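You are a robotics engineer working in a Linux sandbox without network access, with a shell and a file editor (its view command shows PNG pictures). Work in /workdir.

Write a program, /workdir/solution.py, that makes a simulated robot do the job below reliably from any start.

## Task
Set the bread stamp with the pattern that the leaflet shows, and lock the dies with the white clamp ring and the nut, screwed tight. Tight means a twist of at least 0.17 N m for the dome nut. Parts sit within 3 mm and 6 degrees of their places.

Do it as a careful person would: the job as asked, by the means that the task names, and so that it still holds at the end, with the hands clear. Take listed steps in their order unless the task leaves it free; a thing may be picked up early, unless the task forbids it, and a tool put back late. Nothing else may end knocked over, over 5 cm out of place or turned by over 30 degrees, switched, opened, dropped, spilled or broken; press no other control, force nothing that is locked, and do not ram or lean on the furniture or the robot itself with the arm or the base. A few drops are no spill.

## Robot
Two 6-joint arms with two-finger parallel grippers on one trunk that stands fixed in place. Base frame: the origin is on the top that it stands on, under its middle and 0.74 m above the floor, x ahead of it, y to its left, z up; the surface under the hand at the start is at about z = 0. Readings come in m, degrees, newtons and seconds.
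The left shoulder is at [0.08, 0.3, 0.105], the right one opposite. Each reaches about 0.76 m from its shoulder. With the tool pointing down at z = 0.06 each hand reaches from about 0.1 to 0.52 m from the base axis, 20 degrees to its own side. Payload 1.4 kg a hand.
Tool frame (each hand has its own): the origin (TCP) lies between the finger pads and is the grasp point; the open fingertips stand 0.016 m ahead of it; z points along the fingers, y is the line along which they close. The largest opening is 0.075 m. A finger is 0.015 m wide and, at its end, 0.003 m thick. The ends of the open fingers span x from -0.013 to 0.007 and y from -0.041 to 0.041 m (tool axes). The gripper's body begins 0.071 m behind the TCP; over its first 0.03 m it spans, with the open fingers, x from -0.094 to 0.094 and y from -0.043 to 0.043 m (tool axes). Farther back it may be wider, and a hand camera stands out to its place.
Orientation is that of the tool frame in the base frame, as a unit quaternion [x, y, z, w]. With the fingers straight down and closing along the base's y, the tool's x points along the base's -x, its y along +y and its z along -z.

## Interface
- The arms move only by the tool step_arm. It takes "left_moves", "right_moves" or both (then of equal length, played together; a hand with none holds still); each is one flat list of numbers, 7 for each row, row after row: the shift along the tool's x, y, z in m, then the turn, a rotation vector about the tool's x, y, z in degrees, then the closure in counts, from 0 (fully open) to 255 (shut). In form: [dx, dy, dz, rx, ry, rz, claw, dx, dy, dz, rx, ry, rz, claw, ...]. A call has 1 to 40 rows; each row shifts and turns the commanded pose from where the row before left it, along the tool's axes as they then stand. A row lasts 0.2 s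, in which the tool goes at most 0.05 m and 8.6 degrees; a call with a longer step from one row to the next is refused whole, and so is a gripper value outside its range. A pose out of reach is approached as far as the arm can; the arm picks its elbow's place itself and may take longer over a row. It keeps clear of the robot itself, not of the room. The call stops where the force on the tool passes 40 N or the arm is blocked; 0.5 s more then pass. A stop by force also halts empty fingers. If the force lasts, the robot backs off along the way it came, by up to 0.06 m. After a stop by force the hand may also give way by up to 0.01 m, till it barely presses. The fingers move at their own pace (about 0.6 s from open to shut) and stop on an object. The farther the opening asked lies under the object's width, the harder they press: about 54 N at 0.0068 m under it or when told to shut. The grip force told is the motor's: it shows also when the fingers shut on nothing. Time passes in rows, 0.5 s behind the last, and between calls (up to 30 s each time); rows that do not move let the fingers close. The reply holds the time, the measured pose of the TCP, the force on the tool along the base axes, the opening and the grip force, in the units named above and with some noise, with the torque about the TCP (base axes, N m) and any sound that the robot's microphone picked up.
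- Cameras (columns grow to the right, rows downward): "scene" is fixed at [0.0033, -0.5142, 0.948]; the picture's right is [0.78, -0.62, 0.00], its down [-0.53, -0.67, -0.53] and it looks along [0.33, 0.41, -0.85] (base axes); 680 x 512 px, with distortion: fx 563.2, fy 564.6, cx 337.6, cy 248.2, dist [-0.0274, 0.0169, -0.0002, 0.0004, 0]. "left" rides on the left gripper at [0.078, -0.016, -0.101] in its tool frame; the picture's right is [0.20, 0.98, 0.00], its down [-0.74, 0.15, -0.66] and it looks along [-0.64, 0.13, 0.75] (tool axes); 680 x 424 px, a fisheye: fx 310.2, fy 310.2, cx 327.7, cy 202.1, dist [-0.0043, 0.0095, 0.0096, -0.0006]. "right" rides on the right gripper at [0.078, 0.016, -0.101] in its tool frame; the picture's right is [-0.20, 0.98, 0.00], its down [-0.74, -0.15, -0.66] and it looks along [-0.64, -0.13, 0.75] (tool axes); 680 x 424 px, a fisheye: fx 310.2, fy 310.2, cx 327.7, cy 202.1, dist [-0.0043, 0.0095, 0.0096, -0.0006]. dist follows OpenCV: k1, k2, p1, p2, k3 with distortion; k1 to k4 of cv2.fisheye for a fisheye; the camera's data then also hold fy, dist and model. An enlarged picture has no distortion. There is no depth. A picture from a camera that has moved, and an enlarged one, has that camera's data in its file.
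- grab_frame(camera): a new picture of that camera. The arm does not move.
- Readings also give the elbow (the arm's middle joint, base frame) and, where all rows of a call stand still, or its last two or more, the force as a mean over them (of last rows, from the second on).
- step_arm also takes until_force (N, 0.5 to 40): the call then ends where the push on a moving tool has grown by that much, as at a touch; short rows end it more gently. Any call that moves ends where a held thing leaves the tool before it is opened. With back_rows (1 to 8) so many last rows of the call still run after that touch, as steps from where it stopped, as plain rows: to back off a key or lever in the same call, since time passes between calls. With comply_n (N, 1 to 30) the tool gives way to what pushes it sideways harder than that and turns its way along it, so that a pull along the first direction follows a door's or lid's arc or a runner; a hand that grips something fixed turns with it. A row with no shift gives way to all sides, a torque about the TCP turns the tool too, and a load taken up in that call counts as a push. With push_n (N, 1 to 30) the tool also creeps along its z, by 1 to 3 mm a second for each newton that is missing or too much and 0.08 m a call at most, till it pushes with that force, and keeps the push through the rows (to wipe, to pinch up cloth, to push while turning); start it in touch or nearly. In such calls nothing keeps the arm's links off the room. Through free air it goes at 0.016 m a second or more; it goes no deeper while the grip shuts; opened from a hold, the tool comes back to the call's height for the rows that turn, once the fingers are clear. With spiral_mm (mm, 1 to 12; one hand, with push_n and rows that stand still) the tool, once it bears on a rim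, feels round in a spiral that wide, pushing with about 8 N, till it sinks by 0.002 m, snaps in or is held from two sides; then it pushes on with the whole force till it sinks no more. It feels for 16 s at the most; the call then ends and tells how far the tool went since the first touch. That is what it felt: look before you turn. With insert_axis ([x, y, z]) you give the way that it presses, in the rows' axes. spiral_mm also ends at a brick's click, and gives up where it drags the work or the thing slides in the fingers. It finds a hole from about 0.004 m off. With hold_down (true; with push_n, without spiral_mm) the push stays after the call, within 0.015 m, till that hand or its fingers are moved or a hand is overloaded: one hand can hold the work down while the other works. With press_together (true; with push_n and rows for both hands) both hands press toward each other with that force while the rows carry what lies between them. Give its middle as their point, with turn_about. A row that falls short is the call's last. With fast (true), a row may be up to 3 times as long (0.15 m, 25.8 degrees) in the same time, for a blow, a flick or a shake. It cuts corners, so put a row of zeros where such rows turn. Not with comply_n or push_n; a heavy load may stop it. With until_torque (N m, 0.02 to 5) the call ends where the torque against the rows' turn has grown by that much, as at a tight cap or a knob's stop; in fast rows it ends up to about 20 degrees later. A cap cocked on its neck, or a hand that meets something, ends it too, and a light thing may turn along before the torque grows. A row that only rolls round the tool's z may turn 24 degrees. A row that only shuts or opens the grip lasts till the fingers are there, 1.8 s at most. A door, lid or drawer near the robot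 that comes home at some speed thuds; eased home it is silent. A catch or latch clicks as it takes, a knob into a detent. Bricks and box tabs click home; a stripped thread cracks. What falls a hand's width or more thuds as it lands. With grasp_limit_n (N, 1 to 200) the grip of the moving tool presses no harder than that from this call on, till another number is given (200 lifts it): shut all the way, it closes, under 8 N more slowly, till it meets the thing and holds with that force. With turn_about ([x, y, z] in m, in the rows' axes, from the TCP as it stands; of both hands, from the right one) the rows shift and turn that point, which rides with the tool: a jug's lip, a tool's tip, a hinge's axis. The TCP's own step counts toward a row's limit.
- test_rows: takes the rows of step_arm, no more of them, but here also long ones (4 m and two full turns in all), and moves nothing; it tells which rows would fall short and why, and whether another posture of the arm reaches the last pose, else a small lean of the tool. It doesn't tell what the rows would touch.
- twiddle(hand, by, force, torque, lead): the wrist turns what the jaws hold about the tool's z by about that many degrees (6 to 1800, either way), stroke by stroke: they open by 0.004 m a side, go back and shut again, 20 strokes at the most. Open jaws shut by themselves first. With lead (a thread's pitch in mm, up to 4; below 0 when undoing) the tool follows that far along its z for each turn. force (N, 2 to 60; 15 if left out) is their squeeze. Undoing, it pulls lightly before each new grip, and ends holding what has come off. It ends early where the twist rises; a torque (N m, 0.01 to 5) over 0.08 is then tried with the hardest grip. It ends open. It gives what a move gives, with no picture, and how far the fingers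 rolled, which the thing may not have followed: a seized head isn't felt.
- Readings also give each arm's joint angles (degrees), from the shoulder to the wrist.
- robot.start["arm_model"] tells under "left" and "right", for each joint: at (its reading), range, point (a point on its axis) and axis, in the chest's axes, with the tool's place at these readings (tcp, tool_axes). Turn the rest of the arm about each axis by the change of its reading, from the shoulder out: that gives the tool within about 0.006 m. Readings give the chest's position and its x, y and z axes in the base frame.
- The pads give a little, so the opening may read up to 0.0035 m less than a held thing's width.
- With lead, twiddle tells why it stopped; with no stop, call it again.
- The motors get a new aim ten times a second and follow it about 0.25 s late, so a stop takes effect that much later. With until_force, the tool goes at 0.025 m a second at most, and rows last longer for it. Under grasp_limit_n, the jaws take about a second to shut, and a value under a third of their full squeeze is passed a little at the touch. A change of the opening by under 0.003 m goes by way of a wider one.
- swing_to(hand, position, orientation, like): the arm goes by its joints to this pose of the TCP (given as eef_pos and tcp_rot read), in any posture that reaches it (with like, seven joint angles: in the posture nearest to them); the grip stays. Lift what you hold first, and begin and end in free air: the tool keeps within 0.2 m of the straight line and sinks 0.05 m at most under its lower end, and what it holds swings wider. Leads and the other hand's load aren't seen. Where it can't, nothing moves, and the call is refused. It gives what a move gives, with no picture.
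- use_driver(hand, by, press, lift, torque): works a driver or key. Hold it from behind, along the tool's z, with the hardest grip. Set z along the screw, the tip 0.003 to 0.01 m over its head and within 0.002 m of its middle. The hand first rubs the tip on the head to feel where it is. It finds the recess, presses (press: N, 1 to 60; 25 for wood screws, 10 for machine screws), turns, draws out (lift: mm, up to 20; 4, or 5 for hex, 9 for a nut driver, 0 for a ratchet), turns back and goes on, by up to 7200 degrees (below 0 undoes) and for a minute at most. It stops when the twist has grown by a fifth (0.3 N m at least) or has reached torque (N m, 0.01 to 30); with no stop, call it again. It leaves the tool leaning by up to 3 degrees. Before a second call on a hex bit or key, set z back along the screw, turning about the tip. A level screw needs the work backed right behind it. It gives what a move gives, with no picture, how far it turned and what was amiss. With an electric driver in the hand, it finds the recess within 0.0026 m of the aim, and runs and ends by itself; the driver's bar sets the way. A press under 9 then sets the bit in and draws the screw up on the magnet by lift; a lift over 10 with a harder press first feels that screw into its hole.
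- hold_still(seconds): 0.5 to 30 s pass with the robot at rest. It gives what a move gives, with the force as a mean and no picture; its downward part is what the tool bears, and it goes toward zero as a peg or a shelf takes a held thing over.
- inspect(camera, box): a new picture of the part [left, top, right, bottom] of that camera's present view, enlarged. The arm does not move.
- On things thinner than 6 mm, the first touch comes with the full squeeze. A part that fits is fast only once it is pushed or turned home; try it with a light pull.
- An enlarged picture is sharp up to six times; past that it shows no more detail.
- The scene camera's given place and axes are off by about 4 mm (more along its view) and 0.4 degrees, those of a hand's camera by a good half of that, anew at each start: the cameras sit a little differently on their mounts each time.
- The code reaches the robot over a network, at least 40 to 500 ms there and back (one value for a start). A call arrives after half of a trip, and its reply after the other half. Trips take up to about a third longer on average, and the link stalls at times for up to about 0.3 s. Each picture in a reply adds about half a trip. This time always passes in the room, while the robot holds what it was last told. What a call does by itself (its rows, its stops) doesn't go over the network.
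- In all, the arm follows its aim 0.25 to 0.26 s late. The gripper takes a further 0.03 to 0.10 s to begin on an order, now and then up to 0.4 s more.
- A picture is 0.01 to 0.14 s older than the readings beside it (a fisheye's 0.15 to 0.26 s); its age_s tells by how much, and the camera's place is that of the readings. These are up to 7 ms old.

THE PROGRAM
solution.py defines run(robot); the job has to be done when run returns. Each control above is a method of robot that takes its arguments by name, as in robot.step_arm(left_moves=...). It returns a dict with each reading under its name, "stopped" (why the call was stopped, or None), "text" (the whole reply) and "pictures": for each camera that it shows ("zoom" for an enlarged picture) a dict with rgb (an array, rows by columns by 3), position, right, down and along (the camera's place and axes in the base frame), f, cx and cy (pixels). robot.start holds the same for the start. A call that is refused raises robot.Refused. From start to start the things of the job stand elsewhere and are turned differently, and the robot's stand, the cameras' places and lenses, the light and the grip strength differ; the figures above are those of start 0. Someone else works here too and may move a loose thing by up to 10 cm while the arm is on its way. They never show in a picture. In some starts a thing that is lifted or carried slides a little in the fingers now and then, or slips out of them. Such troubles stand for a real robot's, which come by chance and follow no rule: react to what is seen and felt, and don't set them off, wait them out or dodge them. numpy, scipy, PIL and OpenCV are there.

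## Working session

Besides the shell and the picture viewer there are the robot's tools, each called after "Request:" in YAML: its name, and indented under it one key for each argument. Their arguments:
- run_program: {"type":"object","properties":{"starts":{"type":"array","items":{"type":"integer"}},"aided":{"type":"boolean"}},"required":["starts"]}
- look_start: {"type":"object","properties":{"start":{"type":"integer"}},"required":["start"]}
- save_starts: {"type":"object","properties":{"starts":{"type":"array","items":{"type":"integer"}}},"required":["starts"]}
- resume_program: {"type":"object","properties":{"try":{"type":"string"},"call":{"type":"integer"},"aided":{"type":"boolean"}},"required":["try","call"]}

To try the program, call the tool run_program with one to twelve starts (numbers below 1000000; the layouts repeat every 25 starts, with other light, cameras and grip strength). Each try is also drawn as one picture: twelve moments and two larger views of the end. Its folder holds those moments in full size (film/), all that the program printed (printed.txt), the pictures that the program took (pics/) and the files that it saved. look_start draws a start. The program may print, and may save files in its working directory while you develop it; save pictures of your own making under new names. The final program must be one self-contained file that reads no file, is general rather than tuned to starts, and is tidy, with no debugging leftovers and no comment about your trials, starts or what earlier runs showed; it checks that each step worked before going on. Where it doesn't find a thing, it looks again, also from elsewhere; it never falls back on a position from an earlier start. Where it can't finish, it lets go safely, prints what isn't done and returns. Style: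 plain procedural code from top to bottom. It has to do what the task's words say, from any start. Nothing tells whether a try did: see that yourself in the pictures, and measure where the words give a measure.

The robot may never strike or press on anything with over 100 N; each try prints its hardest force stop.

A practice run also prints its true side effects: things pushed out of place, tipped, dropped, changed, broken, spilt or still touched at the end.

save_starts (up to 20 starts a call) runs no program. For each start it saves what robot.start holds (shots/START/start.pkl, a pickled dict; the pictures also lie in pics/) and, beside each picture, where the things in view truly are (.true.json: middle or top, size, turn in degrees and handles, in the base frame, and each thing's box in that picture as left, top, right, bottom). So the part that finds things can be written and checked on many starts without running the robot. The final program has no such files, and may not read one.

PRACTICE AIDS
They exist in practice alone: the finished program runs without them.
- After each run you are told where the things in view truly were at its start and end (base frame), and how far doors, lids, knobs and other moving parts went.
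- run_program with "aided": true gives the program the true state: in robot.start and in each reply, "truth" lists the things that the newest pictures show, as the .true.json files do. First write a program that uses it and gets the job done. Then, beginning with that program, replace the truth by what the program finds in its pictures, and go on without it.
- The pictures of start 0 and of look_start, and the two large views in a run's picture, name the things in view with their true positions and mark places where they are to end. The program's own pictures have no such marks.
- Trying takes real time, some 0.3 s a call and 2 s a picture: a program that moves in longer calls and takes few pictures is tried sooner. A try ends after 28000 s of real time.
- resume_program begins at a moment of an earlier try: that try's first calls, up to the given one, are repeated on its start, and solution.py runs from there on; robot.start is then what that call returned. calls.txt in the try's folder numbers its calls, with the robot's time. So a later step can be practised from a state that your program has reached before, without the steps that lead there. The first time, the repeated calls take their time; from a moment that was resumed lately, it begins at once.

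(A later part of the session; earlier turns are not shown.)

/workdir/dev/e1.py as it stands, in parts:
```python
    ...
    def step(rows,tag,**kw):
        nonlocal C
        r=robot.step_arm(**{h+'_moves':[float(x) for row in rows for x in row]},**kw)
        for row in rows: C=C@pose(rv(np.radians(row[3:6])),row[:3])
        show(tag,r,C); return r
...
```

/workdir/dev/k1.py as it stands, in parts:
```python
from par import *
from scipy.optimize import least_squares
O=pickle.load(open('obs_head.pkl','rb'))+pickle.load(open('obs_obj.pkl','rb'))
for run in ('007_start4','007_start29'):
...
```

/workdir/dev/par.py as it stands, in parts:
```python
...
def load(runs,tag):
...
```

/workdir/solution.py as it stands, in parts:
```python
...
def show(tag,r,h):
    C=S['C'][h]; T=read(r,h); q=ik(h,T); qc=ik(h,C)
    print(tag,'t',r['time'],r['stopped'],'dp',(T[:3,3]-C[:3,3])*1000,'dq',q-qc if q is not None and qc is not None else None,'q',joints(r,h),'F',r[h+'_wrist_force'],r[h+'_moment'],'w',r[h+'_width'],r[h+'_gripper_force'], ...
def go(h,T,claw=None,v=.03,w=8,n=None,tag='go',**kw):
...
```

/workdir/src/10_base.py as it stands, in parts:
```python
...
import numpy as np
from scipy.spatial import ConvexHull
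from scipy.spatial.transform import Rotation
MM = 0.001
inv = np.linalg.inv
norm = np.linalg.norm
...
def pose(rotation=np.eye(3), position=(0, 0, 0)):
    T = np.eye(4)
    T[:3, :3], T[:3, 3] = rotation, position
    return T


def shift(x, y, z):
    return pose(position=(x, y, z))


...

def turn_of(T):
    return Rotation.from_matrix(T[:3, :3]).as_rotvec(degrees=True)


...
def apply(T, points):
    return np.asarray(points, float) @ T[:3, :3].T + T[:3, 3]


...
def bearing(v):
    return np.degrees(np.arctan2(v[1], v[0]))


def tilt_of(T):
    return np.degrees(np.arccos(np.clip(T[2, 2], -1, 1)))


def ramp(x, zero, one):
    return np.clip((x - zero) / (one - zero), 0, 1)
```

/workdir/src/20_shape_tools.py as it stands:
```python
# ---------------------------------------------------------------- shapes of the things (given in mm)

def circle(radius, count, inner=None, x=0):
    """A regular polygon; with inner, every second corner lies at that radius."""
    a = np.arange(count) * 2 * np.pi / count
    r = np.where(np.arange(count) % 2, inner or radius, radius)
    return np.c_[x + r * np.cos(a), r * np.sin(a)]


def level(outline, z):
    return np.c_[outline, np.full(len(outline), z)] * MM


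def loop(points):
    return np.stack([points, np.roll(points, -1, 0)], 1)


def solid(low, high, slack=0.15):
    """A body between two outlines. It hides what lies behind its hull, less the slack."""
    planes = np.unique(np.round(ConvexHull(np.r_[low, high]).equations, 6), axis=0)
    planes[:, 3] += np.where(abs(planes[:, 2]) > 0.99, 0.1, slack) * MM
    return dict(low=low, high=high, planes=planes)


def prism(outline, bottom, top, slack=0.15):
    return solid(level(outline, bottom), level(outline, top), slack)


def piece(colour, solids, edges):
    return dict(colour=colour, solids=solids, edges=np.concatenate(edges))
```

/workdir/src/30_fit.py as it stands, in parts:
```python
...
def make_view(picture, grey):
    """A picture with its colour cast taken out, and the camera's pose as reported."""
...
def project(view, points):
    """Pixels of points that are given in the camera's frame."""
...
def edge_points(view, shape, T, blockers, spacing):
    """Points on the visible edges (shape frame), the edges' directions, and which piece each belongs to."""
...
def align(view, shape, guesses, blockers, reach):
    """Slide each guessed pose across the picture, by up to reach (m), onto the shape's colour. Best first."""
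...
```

Request:
run_program:
  starts: [4,29,54]
  aided: true

```text
start 4: the program ran to its end; ended at 49 s after 47 calls; force stops 0; side effects: none; picture: runs/009_start4/film.png
truly, at the start (base frame, m): ring die middle [0.519, 0.177, 0.01], turned 36.0 degrees; leaf die middle [0.332, 0.204, 0.01], turned 175.0 degrees; sun die middle [0.168, -0.132, 0.01], turned -144.0 degrees; sun die middle [0.239, 0.004, 0.01], turned 0.0 degrees; leaf die middle [0.288, -0.289, 0.01], turned -19.0 degrees; ring die middle [0.458, -0.163, 0.01], turned -94.0 degrees; clamp ring middle [0.32, 0.118, 0.005], turned -38.0 degrees; dome nut middle [0.413, -0.5, 0.01], turned -4.0 degrees; block die middle [0.381, -0.342, 0.01], turned 110.0 degrees; stamp head middle [0.34, -0.12, 0.054], turned -90.0 degrees; stamp leaflet middle [0.629, -0.12, 0.133], turned -90.0 degrees; block die middle [0.367, 0.014, 0.01], turned 160.0 degrees
truly, at the end (base frame, m): ring die middle [0.519, 0.177, 0.01], turned 36.0 degrees; leaf die middle [0.332, 0.204, 0.01], turned 175.0 degrees; sun die middle [0.168, -0.132, 0.01], turned -144.0 degrees; sun die middle [0.239, 0.004, 0.01], turned 0.0 degrees; leaf die middle [0.288, -0.289, 0.01], turned -19.0 degrees; ring die middle [0.458, -0.163, 0.01], turned -94.0 degrees; clamp ring middle [0.32, 0.118, 0.005], turned -38.0 degrees; dome nut middle [0.413, -0.5, 0.01], turned -4.0 degrees; block die middle [0.381, -0.342, 0.01], turned 110.0 degrees; stamp head middle [0.34, -0.12, 0.054], turned -90.0 degrees; stamp leaflet middle [0.629, -0.12, 0.133], turned -90.0 degrees; block die middle [0.367, 0.014, 0.01], turned 160.0 degrees

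start 29: the program ran to its end; ended at 36 s after 47 calls; force stops 0; side effects: none; picture: runs/009_start29/film.png
truly, at the start (base frame, m): ring die middle [0.519, 0.177, 0.01], turned 36.0 degrees; leaf die middle [0.332, 0.204, 0.01], turned 175.0 degrees; sun die middle [0.168, -0.132, 0.01], turned -144.0 degrees; sun die middle [0.239, 0.004, 0.01], turned 0.0 degrees; leaf die middle [0.288, -0.289, 0.01], turned -19.0 degrees; ring die middle [0.458, -0.163, 0.01], turned -94.0 degrees; clamp ring middle [0.32, 0.118, 0.005], turned -38.0 degrees; dome nut middle [0.413, -0.5, 0.01], turned -4.0 degrees; block die middle [0.381, -0.342, 0.01], turned 110.0 degrees; stamp head middle [0.34, -0.12, 0.054], turned -90.0 degrees; stamp leaflet middle [0.629, -0.12, 0.133], turned -90.0 degrees; block die middle [0.367, 0.014, 0.01], turned 160.0 degrees
truly, at the end (base frame, m): ring die middle [0.519, 0.177, 0.01], turned 36.0 degrees; leaf die middle [0.332, 0.204, 0.01], turned 175.0 degrees; sun die middle [0.168, -0.132, 0.01], turned -144.0 degrees; sun die middle [0.239, 0.004, 0.01], turned 0.0 degrees; leaf die middle [0.288, -0.289, 0.01], turned -19.0 degrees; ring die middle [0.458, -0.163, 0.01], turned -94.0 degrees; clamp ring middle [0.32, 0.118, 0.005], turned -38.0 degrees; dome nut middle [0.413, -0.5, 0.01], turned -4.0 degrees; block die middle [0.381, -0.342, 0.01], turned 110.0 degrees; stamp head middle [0.34, -0.12, 0.054], turned -90.0 degrees; stamp leaflet middle [0.629, -0.12, 0.133], turned -90.0 degrees; block die middle [0.367, 0.014, 0.01], turned 160.0 degrees

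start 54: the program ran to its end; ended at 40 s after 47 calls; force stops 0; side effects: none; picture: runs/009_start54/film.png
truly, at the start (base frame, m): ring die middle [0.519, 0.177, 0.01], turned 36.0 degrees; leaf die middle [0.332, 0.204, 0.01], turned 175.0 degrees; sun die middle [0.168, -0.132, 0.01], turned -144.0 degrees; sun die middle [0.239, 0.004, 0.01], turned 0.0 degrees; leaf die middle [0.288, -0.289, 0.01], turned -19.0 degrees; ring die middle [0.458, -0.163, 0.01], turned -94.0 degrees; clamp ring middle [0.32, 0.118, 0.005], turned -38.0 degrees; dome nut middle [0.413, -0.5, 0.01], turned -4.0 degrees; block die middle [0.381, -0.342, 0.01], turned 110.0 degrees; stamp head middle [0.34, -0.12, 0.054], turned -90.0 degrees; stamp leaflet middle [0.629, -0.12, 0.133], turned -90.0 degrees; block die middle [0.367, 0.014, 0.01], turned 160.0 degrees
truly, at the end (base frame, m): ring die middle [0.519, 0.177, 0.01], turned 36.0 degrees; leaf die middle [0.332, 0.204, 0.01], turned 175.0 degrees; sun die middle [0.168, -0.132, 0.01], turned -144.0 degrees; sun die middle [0.239, 0.004, 0.01], turned 0.0 degrees; leaf die middle [0.288, -0.289, 0.01], turned -19.0 degrees; ring die middle [0.458, -0.163, 0.01], turned -94.0 degrees; clamp ring middle [0.32, 0.118, 0.005], turned -38.0 degrees; dome nut middle [0.413, -0.5, 0.01], turned -4.0 degrees; block die middle [0.381, -0.342, 0.01], turned 110.0 degrees; stamp head middle [0.34, -0.12, 0.054], turned -90.0 degrees; stamp leaflet middle [0.629, -0.12, 0.133], turned -90.0 degrees; block die middle [0.367, 0.014, 0.01], turned 160.0 degrees
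```

```bash
cd /workdir; cat > dev/t1.py <<'E'
import pickle,numpy as np,cv2
im=np.full((3*220,6*260,3),255,np.uint8)
for i,s in enumerate((4,29,54)):
    L=pickle.load(open(f'runs/009_start{s}/log.pkl','rb'))
    d=np.array([l[0] for l in L])[:,None]*[.5,.7,-.7,1,1,1]; q=np.array([l[1] for l in L]); q2=np.array([l[2] for l in L])
    for j in range(6):
        o=np.array([j*260+10,i*220+110])
        for y in (-1,-.5,0,.5,1): cv2.line(im,tuple(o+[0,int(y*80)]),tuple(o+[240,int(y*80)]),(200,200,200))
        for v,c in ((d[:,j]*.3,(0,160,0)),(q2[:,j]-d[:,j],(255,0,0)),(q[:,j]-d[:,j],(0,0,255))):
            cv2.polylines(im,[np.c_[o[0]+np.arange(len(v))*5,o[1]-v*80].astype(np.int32)],False,c,1,cv2.LINE_AA)
cv2.imwrite('dev/a.png',im)
E
python dev/t1.py
```

```text
(no output)
```

View /workdir/dev/a.png

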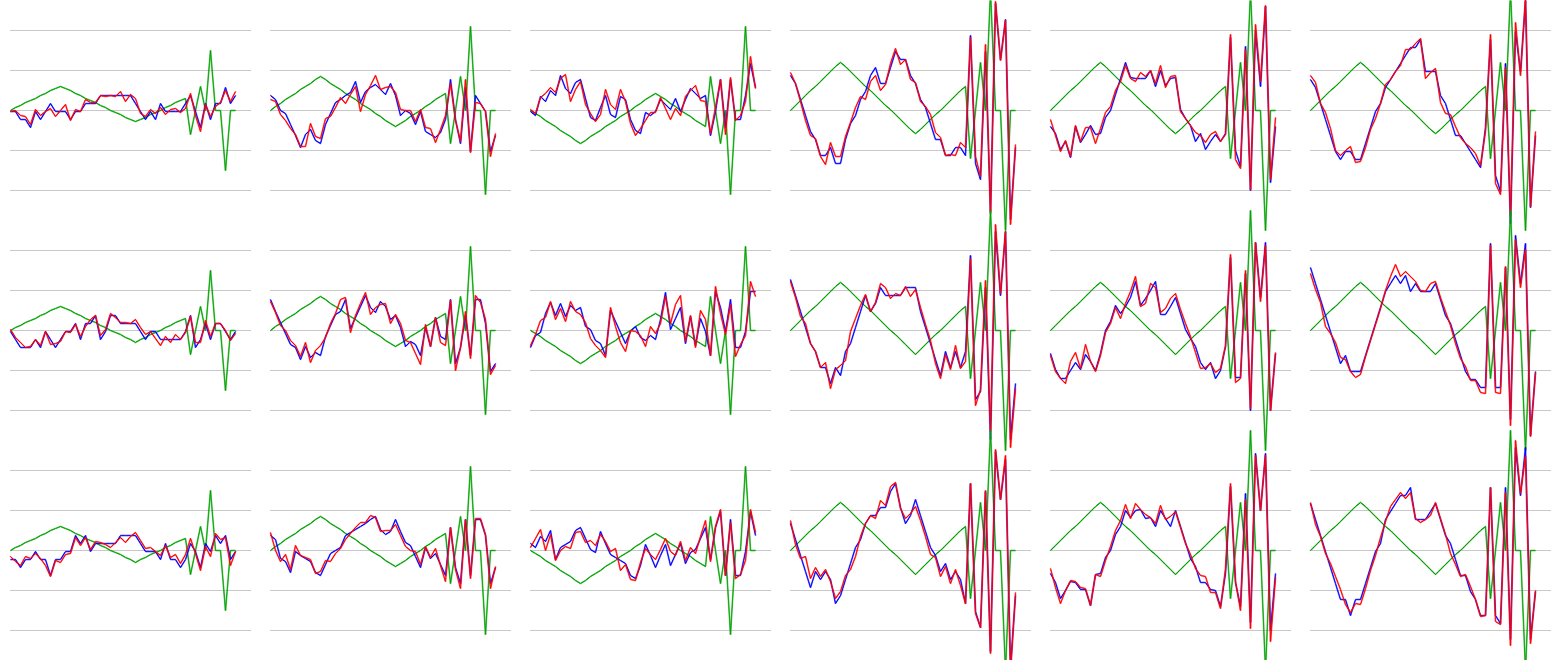

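```bash
cd /workdir
cat > src/25_shapes.py <<'E'
def placed(shape, T):
    """The same shape, given in another frame."""
    back = inv(T)
    return [dict(part, edges=apply(T, part["edges"]),
                 solids=[dict(low=apply(T, body["low"]), high=apply(T, body["high"]), planes=body["planes"] @ back)
                         for body in part["solids"]]) for part in shape]


def die_shape(colour, boss, top=19.54, slack=0.15, marks=()):
    """A wedge with a raised motif. The origin lies under the motif; x points away from the wedge's tip."""
    a = np.radians(np.linspace(-27.77, 27.77, 7))
    wedge = np.r_[[[12.11, -4.65]], 50 * np.c_[np.cos(a), np.sin(a)], [[12.11, 4.65]]] - [MOTIF_RADIUS / MM, 0]
    outlines = [(wedge, 0), (wedge, 8.43), (boss, 8.28), (boss, top), *((mark, top) for mark in marks)]
    return [piece(colour, [prism(wedge, 0, 8.43), prism(boss, 8.43, top, slack)],
                  [loop(level(*outline)) for outline in outlines])]


def head_shape():
    """The origin lies on the stud's axis, level with the pockets' floor; x points through a pocket."""
    circles = [(56, 72, 8), (56, 72, -8.91), (51.6, 72, 8), (10.29, 24, 8.53)]
    rib = MM * np.array([[[13, 0, 5.36], [46, 0, 5.36]], [[15, 1.56, 3.94], [44, 1.56, 3.94]],
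                         [[15, -1.56, 3.94], [44, -1.56, 3.94]]])
    edges = [loop(level(circle(radius, count), z)) for radius, count, z in circles]
    edges += [apply(spin(2, 30 + 60 * k), rib) for k in range(6)]
    return [piece("brown", [prism(circle(56, 72), -8.91, 0), prism(circle(11.58, 24), 0, 7.3)], edges),
            piece("steel", [prism(circle(2.98, 24), 8.53, 28.63)], [loop(level(circle(2.09, 12), STUD_TOP / MM))])]


def clamp_shape():
    rim = circle(20, 32, 19.23)
    return [piece("white", [prism(rim, 0, 8.98, 0.9)],
                  [loop(level(rim, 0)), loop(level(rim, 8.98)), loop(level(circle(4.28, 16), 9.58))])]


def nut_shape():
    knurl = circle(12, 40, 11.27)
    dome = solid(level(circle(11, 20), 15.43), level(circle(9.5, 20), 18.43))
    return [piece("brass", [prism(knurl, 4.5, 15.43, 1), dome], [loop(level(knurl, 4.5)), loop(level(knurl, 15.43))])]


def finger_shape(width):
    """Both fingers, in the tool's frame."""
    sections = [MM * np.array([[front, inner, z], [front, outer, z], [back, outer_back, z], [back, inner, z]])
                for z, front, back, inner, outer, outer_back in FINGER_SECTIONS]
    shape = []
    for side in (1, -1):
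        tip, middle, root = ((section + [0, width / 2, 0]) * [1, side, 1] for section in sections)
        shape.append(piece("grey", [solid(tip, middle), solid(middle, root)], [loop(tip)]))
    return shape


HEAD_HEIGHT = 74.5 * MM
STUD_TOP = 29.53 * MM
MOTIF_RADIUS = 35.4 * MM
FINGER_SECTIONS = [(16, 6, -6.25, 0, 2.83, 2.5), (-10, 5.92, -28.3, 0.67, 7.46, 6), (-50, 9, -64.4, 3.2, 27.6, 20)]
LEAF_OUTLINE = np.sign(circle(1, 16)) * abs(circle(1, 16)) ** [1, 1.44] * [12.1, 7.05]
SHAPES = {"leaf die": die_shape("green", LEAF_OUTLINE),
          "sun die": die_shape("yellow", circle(10.42, 16, 7.91), slack=2),
          "ring die": die_shape("red", circle(9.63, 32), top=18.82, marks=[circle(5.52, 24)]),
          "block die": die_shape("blue", rectangle(7, 7)),
          "clamp ring": clamp_shape(), "nut": nut_shape(), "head": head_shape()}


E
python - <<'E'
import re
s=open('src/20_shape_tools.py').read()
s=s.replace("def circle(radius, count, inner=None, x=0):","def circle(radius, count, inner=None, x=0):")
s=s.replace('''def level(outline''','''def rectangle(x, y):
    return np.array([[x, y], [-x, y], [-x, -y], [x, -y]], float)


def level(outline''')
open('src/20_shape_tools.py','w').write(s)
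s=open('src/10_base.py').read()
s=s.replace('''def turn_of(T):
    return Rotation.from_matrix(T[:3, :3])''','''def spin(axis, degrees):
    """Turns about x, y or z (axis 0, 1 or 2), one for each of the angles."""
    T = np.zeros(np.shape(degrees) + (4, 4)) + np.eye(4)
    i, j, a = (axis + 1) % 3, (axis + 2) % 3, np.radians(degrees)
    T[..., i, i], T[..., j, j], T[..., j, i], T[..., i, j] = np.cos(a), np.cos(a), np.sin(a), -np.sin(a)
    return T


def turn_of(T):
    return Rotation.from_matrix(T[..., :3, :3])''')
s=s.replace("np.clip(T[2, 2], -1, 1)","np.clip(T[..., 2, 2], -1, 1)")
s=s.replace("from scipy.spatial import ConvexHull","from scipy.optimize import least_squares\nfrom scipy.spatial import ConvexHull")
open('src/10_base.py','w').write(s)
E
cat > src/40_arm.py <<'E'
# ---------------------------------------------------------------- the arms' geometry

LOWEST = np.array([-140, -85, 28, -87, -80, -117])
HIGHEST = np.array([140, 115, 168, 87.3, 80, 117])
FRICTION = np.array([0.07, 0.15, 0.1, 0.38, 0.3, 0.45])  # degrees by which each joint stays behind its aim
FLANGE = spin(1, 180) @ shift(0.044, 0, 0.1663)
SHOULDER = np.eye(6)[1]


def links(foot, q):
    """Poses of the upper arm, the forearm, the wrist and the tool, for one or many sets of joint angles."""
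    q = np.moveaxis(q, -1, 0)
    upper = shift(*foot) @ spin(2, q[0]) @ shift(0.02, 0, 0) @ spin(1, q[1])
    fore = upper @ shift(0, 0, 0.264) @ spin(1, q[2])
    wrist = fore @ shift(-0.06, 0, 0.245) @ spin(1, q[3] - 180) @ shift(0, 0, -0.074)
    return upper, fore, wrist, wrist @ spin(0, -q[4]) @ spin(2, -q[5]) @ FLANGE


def solve(foot, T):
    """Joint angles for one or many tool poses. Out of reach, the elbow comes out straight, beyond its limit."""
    upper, fore, kink = 0.264, np.hypot(0.245, 0.06), np.arctan2(0.06, 0.245)
    wrist = T @ inv(FLANGE)
    x, y, z = np.moveaxis(wrist[..., :3, 3] - foot, -1, 0)
    swing = np.arctan2(y, x)
    R = np.moveaxis(spin(2, -np.degrees(swing)) @ wrist, (-2, -1), (0, 1))
    pitch = np.arctan2(R[0, 2], R[2, 2])
    out, up = np.hypot(x, y) - 0.02 + 0.074 * np.sin(pitch), z + 0.074 * np.cos(pitch)
    bend = np.arccos(np.clip((out ** 2 + up ** 2 - upper ** 2 - fore ** 2) / (2 * upper * fore), -1, 1))
    lean = np.arctan2(out, up) - np.arctan2(fore * np.sin(bend), upper + fore * np.cos(bend))
    return np.degrees(np.stack([swing, lean, bend + kink, pitch + np.pi - lean - bend - kink,
                                np.arcsin(np.clip(R[1, 2], -1, 1)), -np.arctan2(R[1, 0], R[1, 1])], -1))


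def tool_at(arm, q):
    """Where the tool truly is at these readings, as far as the arm's error is known."""
    return links(arm["foot"] + arm["error"][6:] * MM, q + arm["error"][:6])[3]


def joints_for(arm, T):
    return solve(arm["foot"] + arm["error"][6:] * MM, T) - arm["error"][:6]


def joint_room(q):
    return np.minimum(q - LOWEST, HIGHEST - q).min(-1)


def raised(arm, q, height):
    """The posture with the tool that much higher, by the shoulder alone: the other joints' friction stays out."""
    lever = norm(tool_at(arm, q)[..., :2, 3] - arm["foot"][:2], axis=-1, keepdims=True) - 0.02
    return q - SHOULDER * np.degrees(height / lever)


def calibrate(arm):
    """Fit the joints' zeros and the foot's place to all sightings of things that stand level at a known height."""
    q, seen, place, weight = (np.array(column) for column in zip(*arm["sightings"]))
    usual = np.array([1, 1, 1, 3, 2, 2, 12, 12, 12])

    def misfit(error):
        trial = dict(arm, error=error)
        T = tool_at(trial, q) @ seen
        off = np.c_[(T - place)[:, :3, 3] / MM, turn_of(T @ inv(place))]
        at_home = (tool_at(trial, arm["home"]) - links(arm["foot"], arm["home"])[3])[:3, 3] / (8 * MM)
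        return np.r_[(off * weight).ravel(), at_home, error / usual]

    arm["error"] = least_squares(misfit, arm["error"], loss="soft_l1", f_scale=2, x_scale=usual, max_nfev=20).x


# ---------------------------------------------------------------- keeping clear

def balls(start, end, radius, count):
    """A chain of balls, given in mm: rows of x, y, z and radius."""
    return np.c_[np.linspace(start, end, count), np.full(count, radius)] * MM


def finger_balls(width):
    half, chains = width / 2 / MM, []
    for side in (1, -1):
        for tip, middle, root in ((4.5, 2, 0), (-4.5, -25, -68)):
            chains.append(balls((tip, side * (half + 1.5), 14.5), (middle, side * (half + 4), -10), 1.5, 5))
            chains[-1][:, 3] = np.linspace(1.5, 5, 5) * MM
            chains.append(balls((middle, side * (half + 4), -10), (root, side * (half + 19), -62), 0, 4)[1:])
            chains[-1][:, 3] = np.linspace(10, 22, 3) * MM
    return np.concatenate(chains)


def arm_balls(arm, q, width, load=()):
    """Balls that enclose the arm, for each of the postures: centres and radii."""
    side = np.sign(arm["mount"][1, 3])
    hand = [balls((-70, y, -85), (-8, y, -85), 25, 3) for y in (-28, 28)]
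    hand += [balls((-44, 0, -115), (-44, 0, -190), 38, 3), balls((0, 0, -122), (84, 17 * side, -108), 22, 4)]
    chains = [balls((0, 0, 60), (0, 0, 264), 48, 5), balls((-55, 0, 20), (-60, 0, 245), 42, 6),
              balls((70, 0, 0), (70, 0, 25), 44, 2), np.concatenate([*hand, finger_balls(width), *load])]
    frames = links(arm["foot"] + arm["error"][6:] * MM, np.atleast_2d(q) + arm["error"][:6])
    centres = [chain[:, :3] @ T[:, :3, :3].transpose(0, 2, 1) + T[:, None, :3, 3] for T, chain in zip(frames, chains)]
    return np.concatenate(centres, 1), np.concatenate(chains)[:, 3]


def corners(shape):
    return np.concatenate([body[end] for part in shape for body in part["solids"] for end in ("low", "high")])


def surroundings(job, ignore=None):
    """Shapes and poses of all that stands on the table."""
    found = [(MAST, np.eye(4))]
    if job["head"] is not None:
        found += [(SHAPES["head"], job["head"]), (STAND, job["head"])]
    if job["leaflet"] is not None:
        found.append((LEAFLET_AND_WALL, job["leaflet"]))
    return found + [(SHAPES[part["kind"]], part["pose"]) for part in job["parts"]
                    if part is not ignore and part["state"] != "held"]


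def gap_to(things, centres, radii, enough=0.05):
    """For each set of balls, the least gap to any of the things."""
    gaps = np.full(centres.shape[:2], enough)
    radii = np.broadcast_to(radii, gaps.shape)
    for shape, T in things:
        local = apply(inv(T), centres)
        for body in (body for part in shape for body in part["solids"]):
            ends = np.r_[body["low"], body["high"]]
            rough = norm(local - local.clip(ends.min(0), ends.max(0)), axis=2)
            near = rough - radii < enough
            fine = (local[near] @ body["planes"][:, :3].T + body["planes"][:, 3]).max(1)
            gaps[near] = np.minimum(gaps[near], np.where(rough[near] > 0, np.maximum(fine, rough[near]), fine) - radii[near])
    return gaps.min(1)


def clearance(job, arm, q, width, ignore=None, load=(), floor=0.0):
    """For each posture, the least gap between the arm and the table, the things on it and the other arm."""
    centres, radii = arm_balls(arm, q, width, load)
    gap = np.minimum(gap_to(surroundings(job, ignore), centres, radii), (centres[..., 2] - radii).min(1) - floor)
    hand, size = centres[:, 13:], radii[13:]
    for other in job["arms"]:
        column = hand - other["foot"]
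        column[..., 2] = column[..., 2].clip(0)
        gap = np.minimum(gap, (norm(column, axis=2) - size).min(1) - 0.065)
        if other is not arm:
            theirs, their_radii = arm_balls(other, other["q"], other["width"])
            big, their_big = radii > 0.02, their_radii > 0.004
            apart = cdist(centres[:, big].reshape(-1, 3), theirs[0, their_big]) - their_radii[their_big]
            gap = np.minimum(gap, (apart.min(1).reshape(len(centres), -1) - radii[big]).min(1) - 0.03)
    return gap


def along(stops, step):
    """Postures on straight lines through the stops, without the first; no joint changes by more than step."""
    legs = [np.linspace(a, b, 2 + int(abs(b - a).max() / step))[1:] for a, b in zip(stops, stops[1:])]
    return np.concatenate(legs)


def find_way(job, arm, goal):
    """Stops of a short way to the goal that keeps clear of everything, or None."""
    start, load, random = arm["q"], [], np.random.default_rng(0)
    if arm["held"] is not None:
        points = apply(arm["grip"], corners(SHAPES[arm["held"]["kind"]]))
        load = [np.c_[points, np.zeros(len(points))][ConvexHull(points).vertices[::2]]]
    at_start, at_goal = clearance(job, arm, [start, goal], arm["width"], load=load) - 2 * MM
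    ways = [[start, raised(arm, start, a), raised(arm, goal, b), goal]
            for a in (0, 0.03, 0.07, 0.12) for b in (0, 0.03, 0.07, 0.12)]
    for _ in range(300):
        first, last = raised(arm, start, random.uniform(0, 0.1)), raised(arm, goal, random.uniform(0, 0.1))
        aside = random.normal(size=6) * [12, 15, 20, 20, 15, 20] - 15 * SHOULDER
        ways.append([start, first + aside * random.uniform() ** 3, (first + last) / 2 + aside,
                     last + aside * random.uniform() ** 3, goal])
    ways = [way for way in ways if joint_room(np.array(way)).min() >= min(0, joint_room(start), joint_room(goal))]
    ways.sort(key=lambda way: norm(np.diff(way, axis=0) * [1, 1, 1, 0.6, 0.5, 0.3], axis=1).sum())
    for margin in (0.025, 0.012):
        for way in ways:
            path = along(way, 2.5)
            gone = np.cumsum(norm(np.diff(tool_at(arm, np.r_[[start], path])[:, :3, 3], axis=0), axis=1))
            needed = np.minimum(at_start + 0.25 * gone, at_goal + 0.25 * (gone[-1] - gone)).clip(None, margin)
            if all((clearance(job, arm, path[::every], arm["width"], load=load) >= needed[::every]).all()
                   for every in (5, 1)):
                return way
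    return None


MAST = [piece("grey", [prism(circle(50, 12), 0, 70), prism(circle(30, 12), 70, 1000)], [np.zeros((0, 2, 3))])]
STAND = [piece("grey", [prism(rectangle(67, 67), -74.5, -56), prism(rectangle(20, 20), -74.5, -9),
                        prism(circle(56, 24), -9, 8)], [np.zeros((0, 2, 3))])]
LEAFLET_AND_WALL = [piece("grey", [solid(level(rectangle(215, 100), 0), level(rectangle(215, 25) + [0, 75], 270)),
                                   prism(rectangle(2000, 50) + [0, 150], 0, 1000)], [np.zeros((0, 2, 3))])]


E
cat > src/50_motion.py <<'E'
# ---------------------------------------------------------------- moving

FULL_WIDTH = 0.0749


def take_readings(job, reply):
    for arm in job["arms"]:
        name = arm["name"]
        read = pose(Rotation.from_quat(reply[name + "_tcp_rot"]).as_matrix(), reply[name + "_eef_pos"])
        arm.update(q=solve(arm["foot"], read), width=reply[name + "_width"],
                   force=np.array(reply[name + "_wrist_force"]), moment=np.array(reply[name + "_moment"]))


def set_aim(job, arm, q):
    """Give the arm an aim close by in absolute terms, so that the rows that follow start from a known one."""
    T = links(arm["foot"], q)[3]
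    mirror = [-1, 1, 1, 1, -1, -1] if arm["name"] == "left" else 1
    try:
        take_readings(job, job["robot"].swing_to(
            hand=arm["name"], position=T[:3, 3].tolist(), orientation=Rotation.from_matrix(T[:3, :3]).as_quat().tolist(),
            like=np.insert(q * mirror + [0, 0, 0, 0, 90, 0], 2, 0).tolist()))
        arm["aim"] = q
    except job["robot"].Refused as refusal:
        trace("set_aim refused", refusal)
        drive(job, arm, [q, q])


def drive(job, arm, path, width=None, **options):
    """Send one row for each posture; width is the opening, for all rows or for each. False if the arm was stopped."""
    widths = np.broadcast_to(arm["asked_width"] if width is None else width, len(path))
    for first in range(0, len(path), 40):
        stops, openings = np.array(path[first:first + 40]), widths[first:first + 40]
        poses = links(arm["foot"], np.r_[[arm["aim"]], stops])[3]
        steps = inv(poses[:-1]) @ poses[1:]
        rows = np.c_[steps[:, :3, 3], turn_of(steps), np.round(255 * ramp(openings, FULL_WIDTH, 0))]
        reply = job["robot"].step_arm(**{arm["name"] + "_moves": rows.ravel().tolist()}, **options)
        take_readings(job, reply)
        arm.update(aim=stops[-1], asked_width=openings[-1])
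        trace_move(arm, reply, len(rows))
        if reply["stopped"]:
            arm["aim"] = arm["q"]
            return False
    return True


def paced(arm, stops, pace):
    """Postures through the stops, spaced so that the tool goes pace (m) and 8 degrees a row at the most."""
    fine = np.r_[[stops[0]], along(stops, 0.25)]
    poses = links(arm["foot"], fine)[3]
    steps = inv(poses[:-1]) @ poses[1:]
    rows = np.r_[0, np.cumsum(np.maximum(norm(steps[:, :3, 3], axis=1) / pace, norm(turn_of(steps), axis=1) / 8) + 1e-9)]
    marks = np.linspace(0, rows[-1], int(rows[-1]) + 2)[1:]
    return list(np.stack([np.interp(marks, rows, angles) for angles in fine.T], 1))


def glide(job, arm, goal, pace=0.01):
    """A short move straight to the goal."""
    goal = goal + FRICTION * np.clip((goal - arm["q"]) / 0.3, -1, 1)
    return drive(job, arm, paced(arm, [arm["aim"], goal], pace) + [goal])


def travel(job, arm, goal):
    """Go round whatever is in the way. False if there is no way, or the arm did not get there."""
    way = find_way(job, arm, goal)
    if way is None or not drive(job, arm, paced(arm, [arm["aim"], *way[1:]], 0.035)):
        trace("travel failed", way is None)
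        return False
    set_aim(job, arm, goal)
    return abs(arm["q"] - goal).max() < 4


def set_fingers(job, arm, width, **options):
    return drive(job, arm, [arm["aim"]], width, **options)


def offset(T, goal):
    """How far the goal lies from T: x, y, z in mm and the turn about the vertical in degrees."""
    return np.r_[(goal - T)[:3, 3] / MM, turn_of(goal @ inv(T))[2]]


def settle(job, arm, point, goal, tolerance):
    """Nudge the joints against their friction till point (a pose in the tool's frame) stands at the goal."""
    free = [1, 3, 4, 5]
    for attempt in range(12):
        here = tool_at(arm, arm["q"]) @ point
        off = offset(here, goal)
        trace("  settle", off)
        if max(norm(off[:2]), abs(off[2]) / 2, abs(off[3]) / 2) < tolerance / MM * (1 + attempt / 12):
            return True
        effect = np.array([offset(here, tool_at(arm, arm["q"] + 0.1 * np.eye(6)[j]) @ point) / 0.1 for j in free]).T
        change = np.zeros(6)
        change[free] = np.linalg.solve(effect.T @ effect + 0.02 * np.eye(4), effect.T @ off)
        change[free] *= abs(change[free]) * norm(effect * [[1], [1], [0.5], [0.5]], axis=0) > 0.5 * tolerance / MM
        way = np.sign(change)
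        lead = np.maximum(way * (arm["aim"] - arm["q"]) + 0.7 * abs(change), FRICTION + 0.9 * abs(change))
        aim = np.where(way, arm["q"] + way * lead, arm["aim"])
        if abs(aim - arm["q"]).max() > 4 or not drive(job, arm, [aim.clip(LOWEST - 0.5, HIGHEST + 0.5)]):
            break
    return False


E
sed -i 's/^from scipy.spatial import ConvexHull/from scipy.spatial import ConvexHull\nfrom scipy.spatial.distance import cdist/' src/10_base.py
python - <<'E'
import pickle,numpy as np
L=pickle.load(open('/workdir/runs/009_start4/log.pkl','rb'))
np.set_printoptions(precision=2,suppress=True,linewidth=200)
for l in L[::4]: print(l[1]-l[0]*np.array([.5,.7,-.7,1,1,1]),l[4],l[5])
st=pickle.load(open('/workdir/shots/4/start.pkl','rb')); print({k:v for k,v in st['pictures']['right'].items() if k!='rgb'})
E
```

```text
[-0.02  0.13  0.01  0.47 -0.11  0.44] [3.1, 0.0, 0.3] [0.03, 0.03, -0.05]
[-0.18 -0.23  0.28 -0.32 -0.58 -0.24] [-3.5, -1.1, -0.8] [0.06, 0.01, 0.01]
[ 0.02 -0.17  0.11 -0.4  -0.22 -0.45] [-3.4, -0.2, -1.7] [0.03, -0.01, 0.02]
[-0.13 -0.08 -0.04 -0.15  0.04 -0.24] [-1.8, -0.6, -0.5] [-0.01, -0.06, 0.03]
[0.09 0.19 0.06 0.35 0.4  0.39] [3.0, 1.6, 0.2] [0.0, 0.09, -0.02]
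[ 0.18  0.31 -0.17  0.58  0.49  0.75] [0.1, 0.4, -1.4] [-0.04, -0.01, -0.03]
[ 0.19  0.3  -0.03  0.38  0.42  0.47] [3.2, 0.3, 1.1] [-0.06, -0.02, -0.02]
[ 0.01 -0.   -0.12 -0.05 -0.19 -0.06] [-4.8, -0.9, -1.7] [0.0, 0.01, 0.03]
[ 0.01 -0.23  0.25 -0.55 -0.31 -0.46] [-4.0, -0.2, -2.4] [0.04, -0.03, 0.07]
[ 0.2   0.33 -0.29  0.91  0.95  0.94] [4.7, 0.8, 1.7] [0.01, 0.02, -0.05]
[-0.08 -0.53  0.41 -1.3  -0.99 -1.33] [-3.2, -0.2, -1.2] [0.02, -0.02, 0.02]
[ 0.1  -0.58  0.67 -1.43 -0.87 -1.21] [-3.3, -0.6, -0.7] [0.03, -0.02, 0.03]
{'position': array([ 0.32, -0.28,  0.23]), 'right': array([0.21, 0.98, 0.  ]), 'down': array([ 0.74, -0.16,  0.65]), 'along': array([ 0.63, -0.13, -0.76]), 'f': 310.2, 'cx': 327.7, 'cy': 202.1, 'fy': 310.2, 'dist': array([-0.  ,  0.01,  0.01, -0.  ]), 'model': 'fisheye', 'age_s': 0.2}
```

```bash
cd /workdir; cat > src/55_look.py <<'E'
# ---------------------------------------------------------------- looking through a hand's camera

PERIOD = {"clamp ring": 22.5, "nut": 18, "head": 60}  # degrees after which a round thing looks the same


def grey_of(picture):
    """The camera's colour cast, from the picture's greyer pixels."""
    rgb = picture["rgb"].reshape(-1, 3)[::7] + 1.0
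    tints = (rgb / rgb.mean(1, keepdims=True))[rgb.max(1) < 245]
    evenness = tints.min(1) / tints.max(1)
    return np.median(tints[evenness >= min(0.72, np.percentile(evenness, 70))], 0)


def take_view(job, camera, points=None):
    """A whole picture, or an enlarged one of the points (camera frame) as far as they lie in view."""
    name, lens = camera["name"], camera["lens"]
    if points is not None:
        pixels, size = project(lens, points), np.array(lens["rgb"].shape[1::-1])
        low, high = pixels.min(0).clip(0, size - 1), pixels.max(0).clip(0, size - 1)
        if (high - low).min() > 16:
            box = np.r_[low, high].astype(int).tolist()
            return make_view(job["robot"].inspect(camera=name, box=box)["pictures"]["zoom"], camera["grey"])
    return make_view(job["robot"].grab_frame(camera=name)["pictures"][name], camera["grey"])


def around(centre, radius):
    return centre + radius * np.r_[np.eye(3), -np.eye(3)]


def eye_of(arm):
    return tool_at(arm, arm["q"]) @ arm["mount"]


def look(job, arm, points=None):
    """A picture from the hand. Its camera data serve as the arm's newest reading."""
    view = take_view(job, arm, None if points is None else apply(inv(eye_of(arm)), points))
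    arm["q"] = solve(arm["foot"], view["pose"] @ inv(arm["told_mount"]))
    return dict(view, pose=eye_of(arm))


def fingers_in_view(arm):
    return finger_shape(arm["width"]), inv(arm["mount"]), 1.2 * MM


def find_fingers(job, arm):
    """Measure how the camera sits on the hand, by the outline of the open fingers."""
    set_fingers(job, arm, FULL_WIDTH)
    view = look(job, arm, apply(tool_at(arm, arm["q"]), around([0, 0, -0.005], 0.05)))
    T, share = fit(view, finger_shape(arm["width"]), inv(arm["told_mount"]), (), (3 * MM, 0.2))
    trace_fit("fingers", view, finger_shape(arm["width"]), T, (), share, (arm["told_mount"] @ T)[:3, 3] / MM)
    if share > 0.5:
        arm["mount"] = inv(T)
    return share > 0.5


def note_sighting(arm, seen, place, weight):
    """Use a thing's pose in the camera's frame to learn the arm's error."""
    others = [old for old in arm["sightings"] if abs(old[0] - arm["q"]).max() > 4 or norm(old[2] - place) > 0.05]
    arm["sightings"] = others + [(arm["q"], arm["mount"] @ seen, place, weight)]
    calibrate(arm)


def best_fit(view, shape, guesses, blockers, good=0.85, **options):
    best = guesses[0], 0.0
    for guess in guesses:
        best = max(best, fit(view, shape, guess, blockers, **options), key=lambda result: result[1])
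        if best[1] > good:
            break
    return best


def others_in_view(job, view, part):
    """What may hide the part: the head and the other parts near it."""
    things = [(SHAPES["head"], job["head"])] if job["head"] is not None else []
    things += [(SHAPES[other["kind"]], other["pose"]) for other in job["parts"]
               if other is not part and other["state"] != "held" and norm((other["pose"] - part["pose"])[:3, 3]) < 0.08]
    return [(shape, inv(view["pose"]) @ T, 0.0) for shape, T in things]


def see_head(job, arm, sure=True):
    """The head's pose as this hand sees it (None if it does not), and the picture."""
    view = look(job, arm, apply(job["head"], level(circle(62 if sure else 90, 12), 5)))
    blockers, guess = [fingers_in_view(arm)], inv(view["pose"]) @ job["head"]
    if arm["held"] is not None:
        blockers.append((SHAPES[arm["held"]["kind"]], inv(arm["mount"]) @ arm["grip"], 1 * MM))
    shape = sum((placed(SHAPES[part["kind"]], inv(job["head"]) @ part["pose"])
                 for part in job["parts"] if part["state"] == "set"), SHAPES["head"])
    T, share = fit(view, shape, guess, blockers, (0.005, 1.5))
    if share < 0.7 or not sure:
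        slid = align(view, shape, [guess], blockers, 0.03)[0]
        T, share = best_fit(view, shape, [T] + [slid @ spin(2, a) for a in (0, -6, 6)], blockers)
    T, share = fit(view, shape, T, blockers, reaches=(5, 3))
    trace_fit("head", view, shape, T, blockers, share, offset(job["head"], view["pose"] @ T), tilt_of(view["pose"] @ T))
    if share < 0.55:
        return None, view
    note_sighting(arm, T, job["head"], [1, 1, 1, 3, 3, 2])
    return eye_of(arm) @ T, dict(view, pose=eye_of(arm))


def see_part(job, arm, part, reach):
    """Measure a part that lies within reach (m) of where it was last seen. False if it is not there."""
    kind, shape = part["kind"], SHAPES[part["kind"]]
    view = look(job, arm, around(apply(part["pose"], [0, 0, 0.008]), abs(corners(shape)).max() + reach))
    blockers, guess = [fingers_in_view(arm), *others_in_view(job, view, part)], inv(view["pose"]) @ part["pose"]
    turns = np.array([0, -1, 1]) * PERIOD[kind] / 3 if kind in PERIOD else np.arange(0, 360, 15)
    T, share = best_fit(view, shape, [guess] + align(view, shape, guess @ spin(2, turns), blockers, reach)[:4], blockers)
    trace_fit(kind, view, shape, T, blockers, share, offset(part["pose"], view["pose"] @ T), tilt_of(view["pose"] @ T))
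    if share < 0.55:
        return False
    seen = view["pose"] @ T
    note_sighting(arm, T, shift(*seen[:2, 3], 0) @ spin(2, bearing(seen[:, 0])), np.array([0, 0, 1, 1, 1, 0]) * (0.4 if kind == "nut" else 1))
    part["pose"] = eye_of(arm) @ T
    return True


def see_held(job, arm):
    """Measure how the part sits between the fingers. False if it is not there."""
    kind, shape = arm["held"]["kind"], SHAPES[arm["held"]["kind"]]
    centre = apply(tool_at(arm, arm["q"]) @ arm["grip"], [0, 0, 0.008])
    view = look(job, arm, around(centre, abs(corners(shape)).max() + 0.008))
    blockers, guess = [fingers_in_view(arm)], inv(arm["mount"]) @ arm["grip"]
    guesses = list(guess @ spin(2, np.array([0, -1, 1]) * PERIOD.get(kind, 24) / 3))
    T, share = best_fit(view, shape, guesses + align(view, shape, guesses, blockers, 0.01), blockers, spread=(0.003, 3))
    trace_fit("held " + kind, view, shape, T, blockers, share, (arm["mount"] @ T - arm["grip"])[:3, 3] / MM, turn_of(arm["mount"] @ T @ inv(arm["grip"])))
    if share > 0.55:
        arm["grip"] = arm["mount"] @ T
    return share > 0.55


E
cat > src/70_plan.py <<'E'
# ---------------------------------------------------------------- choosing a hand and a grasp

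def grasps_for(kind):
    """Tool poses in the part's frame, with the part's width between the pads."""
    tip, width, bearings = {"leaf die": (10.3, 14.1, [0, 180]),
                            "sun die": (10.3, 19.3, np.arange(22.5, 360, 45)),
                            "ring die": (10.3, 19.3, np.arange(0, 360, 22.5)),
                            "clamp ring": (3.5, 39.5, np.arange(11.25, 360, 22.5)),
                            "nut": (5.5, 24, np.arange(0, 360, 18))}[kind]
    poses = []
    for lean in range(-45, 46, 5):
        height = tip + 5 * np.cos(np.radians(lean)) + 6 * abs(np.sin(np.radians(lean)))
        poses += list(shift(0, 0, height * MM) @ spin(2, bearings) @ spin(1, 180 + lean) @ shift(0, 0, -11 * MM))
    return np.array(poses), width * MM


def grasp_costs(job, arm, part, tools, width):
    """How awkward each tool pose is for the arm; infinite where it is out of reach or touches something."""
    q = joints_for(arm, tools)
    room, costs = joint_room(q), np.full(len(tools), np.inf)
    usable = room > 1
    if usable.any():
        gap = clearance(job, arm, q[usable], width, ignore=part)
        lean = 180 - tilt_of(tools[usable])
        slant = 180 - tilt_of(tools[usable] @ arm["mount"])
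        cost = (lean / 25) ** 2 + 3 * ramp(room[usable], 6, 0) ** 2 + 3 * ramp(slant, 50, 85) ** 2
        costs[usable] = np.where(gap > 0, cost + (q[usable, 5] / 150) ** 2, np.inf)
    return costs


E
cat > dev/trace.py <<'E'
import sys,time,pickle,os
np.set_printoptions(precision=1,suppress=True,linewidth=200)
TR=dict(f=open('out.txt','w'),n=0,t=0,t0=time.time(),calls=0,fits=open('fits.pkl','wb'))
def trace(*a):
    print(f"[{TR['calls']} {TR['t']:.0f}s]",*[round(float(x),2) if isinstance(x,(float,np.floating)) else x for x in a],file=TR['f'],flush=True)
def trace_move(arm,reply,n):
    if reply['stopped'] or abs(arm['q']-arm['aim']).max()>3 or 'sound' in reply['text'].lower():
        trace('  MOVE',arm['name'],n,reply['stopped'],'dq',arm['q']-arm['aim'],'q',arm['q'],'F',arm['force'],[l for l in reply['text'].split('\n') if not l.startswith(('left_','right_','chest','time'))])
def trace_fit(tag,view,shape,T,blockers,share,*more):
    TR['n']+=1
    trace(f" fit#{TR['n']}",tag,share,*more)
    im=view['rgb'][:,:,::-1].clip(0,255).astype(np.uint8).copy()
    raw=cv2.imencode('.jpg',im,[1,95])[1]
    pickle.dump(dict(n=TR['n'],tag=tag,T=T,shape=shape,blockers=blockers,share=share,call=view.get('call'),view={k:v for k,v in view.items() if np.size(v)<100}),TR['fits']); TR['fits'].flush()
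    for u in project(view,apply(T,edge_points(view,shape,T,blockers,6)[0])): cv2.circle(im,tuple(np.round(u*16).astype(int)),16,(255,255,0),-1,cv2.LINE_AA,4)
    cv2.putText(im,f"{TR['n']} {tag} {share:.2f}",(5,25),0,.8,(255,0,255),2)
    cv2.imwrite(f"f{TR['n']:03d}.jpg",im)
def trace_robot(robot):
    class R:
        def __getattr__(s,k):
            f=getattr(robot,k)
            if k in('start','Refused'): return f
            def g(**kw):
                TR['calls']+=1
                r=f(**kw); TR['t']=r.get('time',TR['t']); TR['last']=r
                for p in (r.get('pictures') or {}).values(): p['call']=TR['calls']
                if r.get('truth'): TR['truth']=r['truth']
                return r
            return g
    return R()
def trace_truth(name,near=None):
    T=TR.get('truth') or []
    T=T['things'] if isinstance(T,dict) else T
    trace('   truth',[(t['centre'],t['yaw'],t['tilt']) for t in T if name in t['name'] and (near is None or np.linalg.norm(np.array(t['centre'])-near)<.06)])
E
cat > dev/e6.py <<'E'
def new_arm(robot,name):
    start=robot.start; p=start['pictures'][name]; grey=grey_of(p); lens=make_view(p,grey)
    read=pose(Rotation.from_quat(start[name+'_tcp_rot']).as_matrix(),start[name+'_eef_pos']); foot=np.array([.06,.3 if name=='left' else -.3,.105])
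    q=solve(foot,read); M=inv(read)@lens['pose']
    return dict(name=name,foot=foot,lens=lens,grey=grey,told_mount=M,mount=M,error=np.zeros(9),sightings=[],home=q,q=q,aim=q,width=FULL_WIDTH,asked_width=FULL_WIDTH,held=None,grip=None)
def run(robot):
    robot=trace_robot(robot)
    job=dict(robot=robot,arms=[new_arm(robot,n) for n in('left','right')],parts=[])
    T=robot.start['truth']; T=T['things'] if isinstance(T,dict) else T
    for t in T:
        P=shift(*t['centre'][:2],0)@spin(2,t['yaw'])
        if 'head' in t['name']: job['head']=P@shift(0,0,HEAD_HEIGHT)
        elif 'leaflet' in t['name']: job['leaflet']=P
        else: job['parts'].append(dict(kind=t['name'].replace('dome ',''),pose=P@shift(.0044*('die' in t['name']),0,0),state='loose'))
    left,right=job['arms']
    for arm in (left,right):
        b=bearing(job['head'][:3,3]-arm['foot'])
        for i,roll in enumerate((0,-60,60)):
            q=joints_for(arm,shift(*job['head'][:3,3]+[0,0,.085])@spin(2,b)@spin(1,-10)@spin(2,roll)@spin(1,180))
            trace('travel',travel(job,arm,q),q)
            if i==0: find_fingers(job,arm)
            see_head(job,arm,False); trace(arm['error'])
        travel(job,arm,arm['home'])
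    todo=[(right,'leaf die',0),(right,'sun die',1),(right,'ring die',2),(left,'leaf die',3),(left,'clamp ring',None),(right,'nut',None)]
    for arm,kind,k in todo:
        other=left if arm is right else right
        if abs(other['q']-other['home']).max()>3: travel(job,other,other['home'])
        part=min((p for p in job['parts'] if p['kind']==kind and p['state']=='loose'),key=lambda p:norm(p['pose'][:3,3]-arm['foot']))
        G,w=grasps_for(kind)
        if k is None: seats=[shift(0,0,.0125 if kind!='nut' else .027)@spin(2,a) for a in np.arange(0,360,7.5)]
        else: seats=[spin(2,60*k)@shift(MOTIF_RADIUS,0,0)]
        c1=grasp_costs(job,arm,part,part['pose']@G,w+.02)
        c=np.array([c1+grasp_costs(job,arm,part,job['head']@s@G,w+.004) for s in seats])
        i,j=np.unravel_index(c.argmin(),c.shape); trace('PLAN',kind,c.min(),c1.min(),j)
        if not np.isfinite(c.min()): continue
        seat,g=seats[i],G[j]
        set_fingers(job,arm,w+.02)
        trace('travel',travel(job,arm,raised(arm,joints_for(arm,part['pose']@g),.04)))
        if not see_part(job,arm,part,.03): continue
        glide(job,arm,raised(arm,joints_for(arm,part['pose']@g),.004))
        if not see_part(job,arm,part,.008): continue
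        settle(job,arm,inv(g),part['pose'],.0006)
        see_part(job,arm,part,.008); trace('  left off',offset(tool_at(arm,arm['q'])@inv(g),part['pose']))
        arm['grip']=inv(tool_at(arm,arm['q']))@part['pose']
        set_fingers(job,arm,0); arm['held']=part; part['state']='held'; trace('width',arm['width']*1000,TR['last'][arm['name']+'_gripper_force'])
        see_held(job,arm)
        glide(job,arm,raised(arm,arm['q'],.03))
        if not see_held(job,arm): return
        entry,hover={'nut':(.029,.034),'clamp ring':(.029,.034)}.get(kind,(.005,.012))
        def q_at(H,z): return raised(arm,joints_for(arm,H@shift(0,0,entry-seat[2,3])@seat@inv(arm['grip'])),z-entry)
        trace('travel',travel(job,arm,q_at(job['head'],.04)))
        see_held(job,arm); H,_=see_head(job,arm)
        glide(job,arm,q_at(H,hover+.002))
        for _ in range(3):
            H,_=see_head(job,arm); goal=tool_at(arm,q_at(H,hover))@arm['grip']
            off=offset(tool_at(arm,arm['q'])@arm['grip'],goal); trace('  off',off)
            if norm(off[:2])<.5 and abs(off[3])<1: break
            settle(job,arm,arm['grip'],goal,.0004)
        trace_truth(kind,H[:3,3])
        for _ in range(2):
            rel=inv(H@seat)@tool_at(arm,arm['q'])@arm['grip']
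            aim=arm['aim'].copy(); aim[1]=raised(arm,arm['q'],-rel[2,3]-.003)[1]
            drive(job,arm,paced(arm,[arm['aim'],aim],.003)+[aim])
            rel=inv(H@seat)@tool_at(arm,arm['q'])@arm['grip']; trace('  down',rel[:3,3]/MM,turn_of(rel),arm['force'])
        see_held(job,arm); H,_=see_head(job,arm); rel=inv(H@seat)@tool_at(arm,arm['q'])@arm['grip']; trace('  seen',rel[:3,3]/MM,turn_of(rel))
        trace_truth(kind,H[:3,3])
        if kind=='nut':
            for i in range(5):
                r=robot.twiddle(hand=arm['name'],by=360 if i<2 else 1440,lead=1,torque=.25); take_readings(job,r); trace(r['text'][:400].split('time')[0],r['stopped'],r['right_moment'])
                see_held(job,arm); trace_truth(kind); trace(tool_at(arm,arm['q'])[:3,3]*1000)
            return
        set_fingers(job,arm,w+.005); arm['held']=None; part.update(state='set',pose=job['head']@(seat if k is not None else shift(0,0,-.004)@seat))
        glide(job,arm,raised(arm,arm['aim'],.04)); see_head(job,arm)
        trace_truth(kind,H[:3,3]); trace('   want',apply(job['head']@seat,[-.0044*(k is not None),0,.01])*1000)
E
cat dev/trace.py src/*.py dev/e6.py > solution.py; python -c "
import os;os.chdir('/tmp');exec(open('/workdir/solution.py').read())
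import pickle,time
class R: start=pickle.load(open('/workdir/shots/4/start.pkl','rb'))
job=dict(robot=R,arms=[new_arm(R,n) for n in('left','right')],parts=[],head=shift(.34,-.12,.0745)@spin(2,-90),leaflet=shift(.629,-.12,0)@spin(2,-90))
for arm in job['arms']:
  b=bearing(job['head'][:3,3]-arm['foot'])
  for roll in (0,-60,60):
    q=joints_for(arm,shift(*job['head'][:3,3]+[0,0,.085])@spin(2,b)@spin(1,-10)@spin(2,roll)@spin(1,180)); t=time.time()
    print(arm['q'],q,clearance(job,arm,[q],.07)*1000,find_way(job,arm,q) is not None,time.time()-t)
"
```

```text
Traceback (most recent call last):
  File "<string>", line 2, in <module>
    import os;os.chdir('/tmp');exec(open('/workdir/solution.py').read())
                               ~~~~^^^^^^^^^^^^^^^^^^^^^^^^^^^^^^^^^^^^^
  File "<string>", line 2, in <module>
    import os;os.chdir('/tmp');exec(open('/workdir/solution.py').read())
    ^^
NameError: name 'np' is not defined
```

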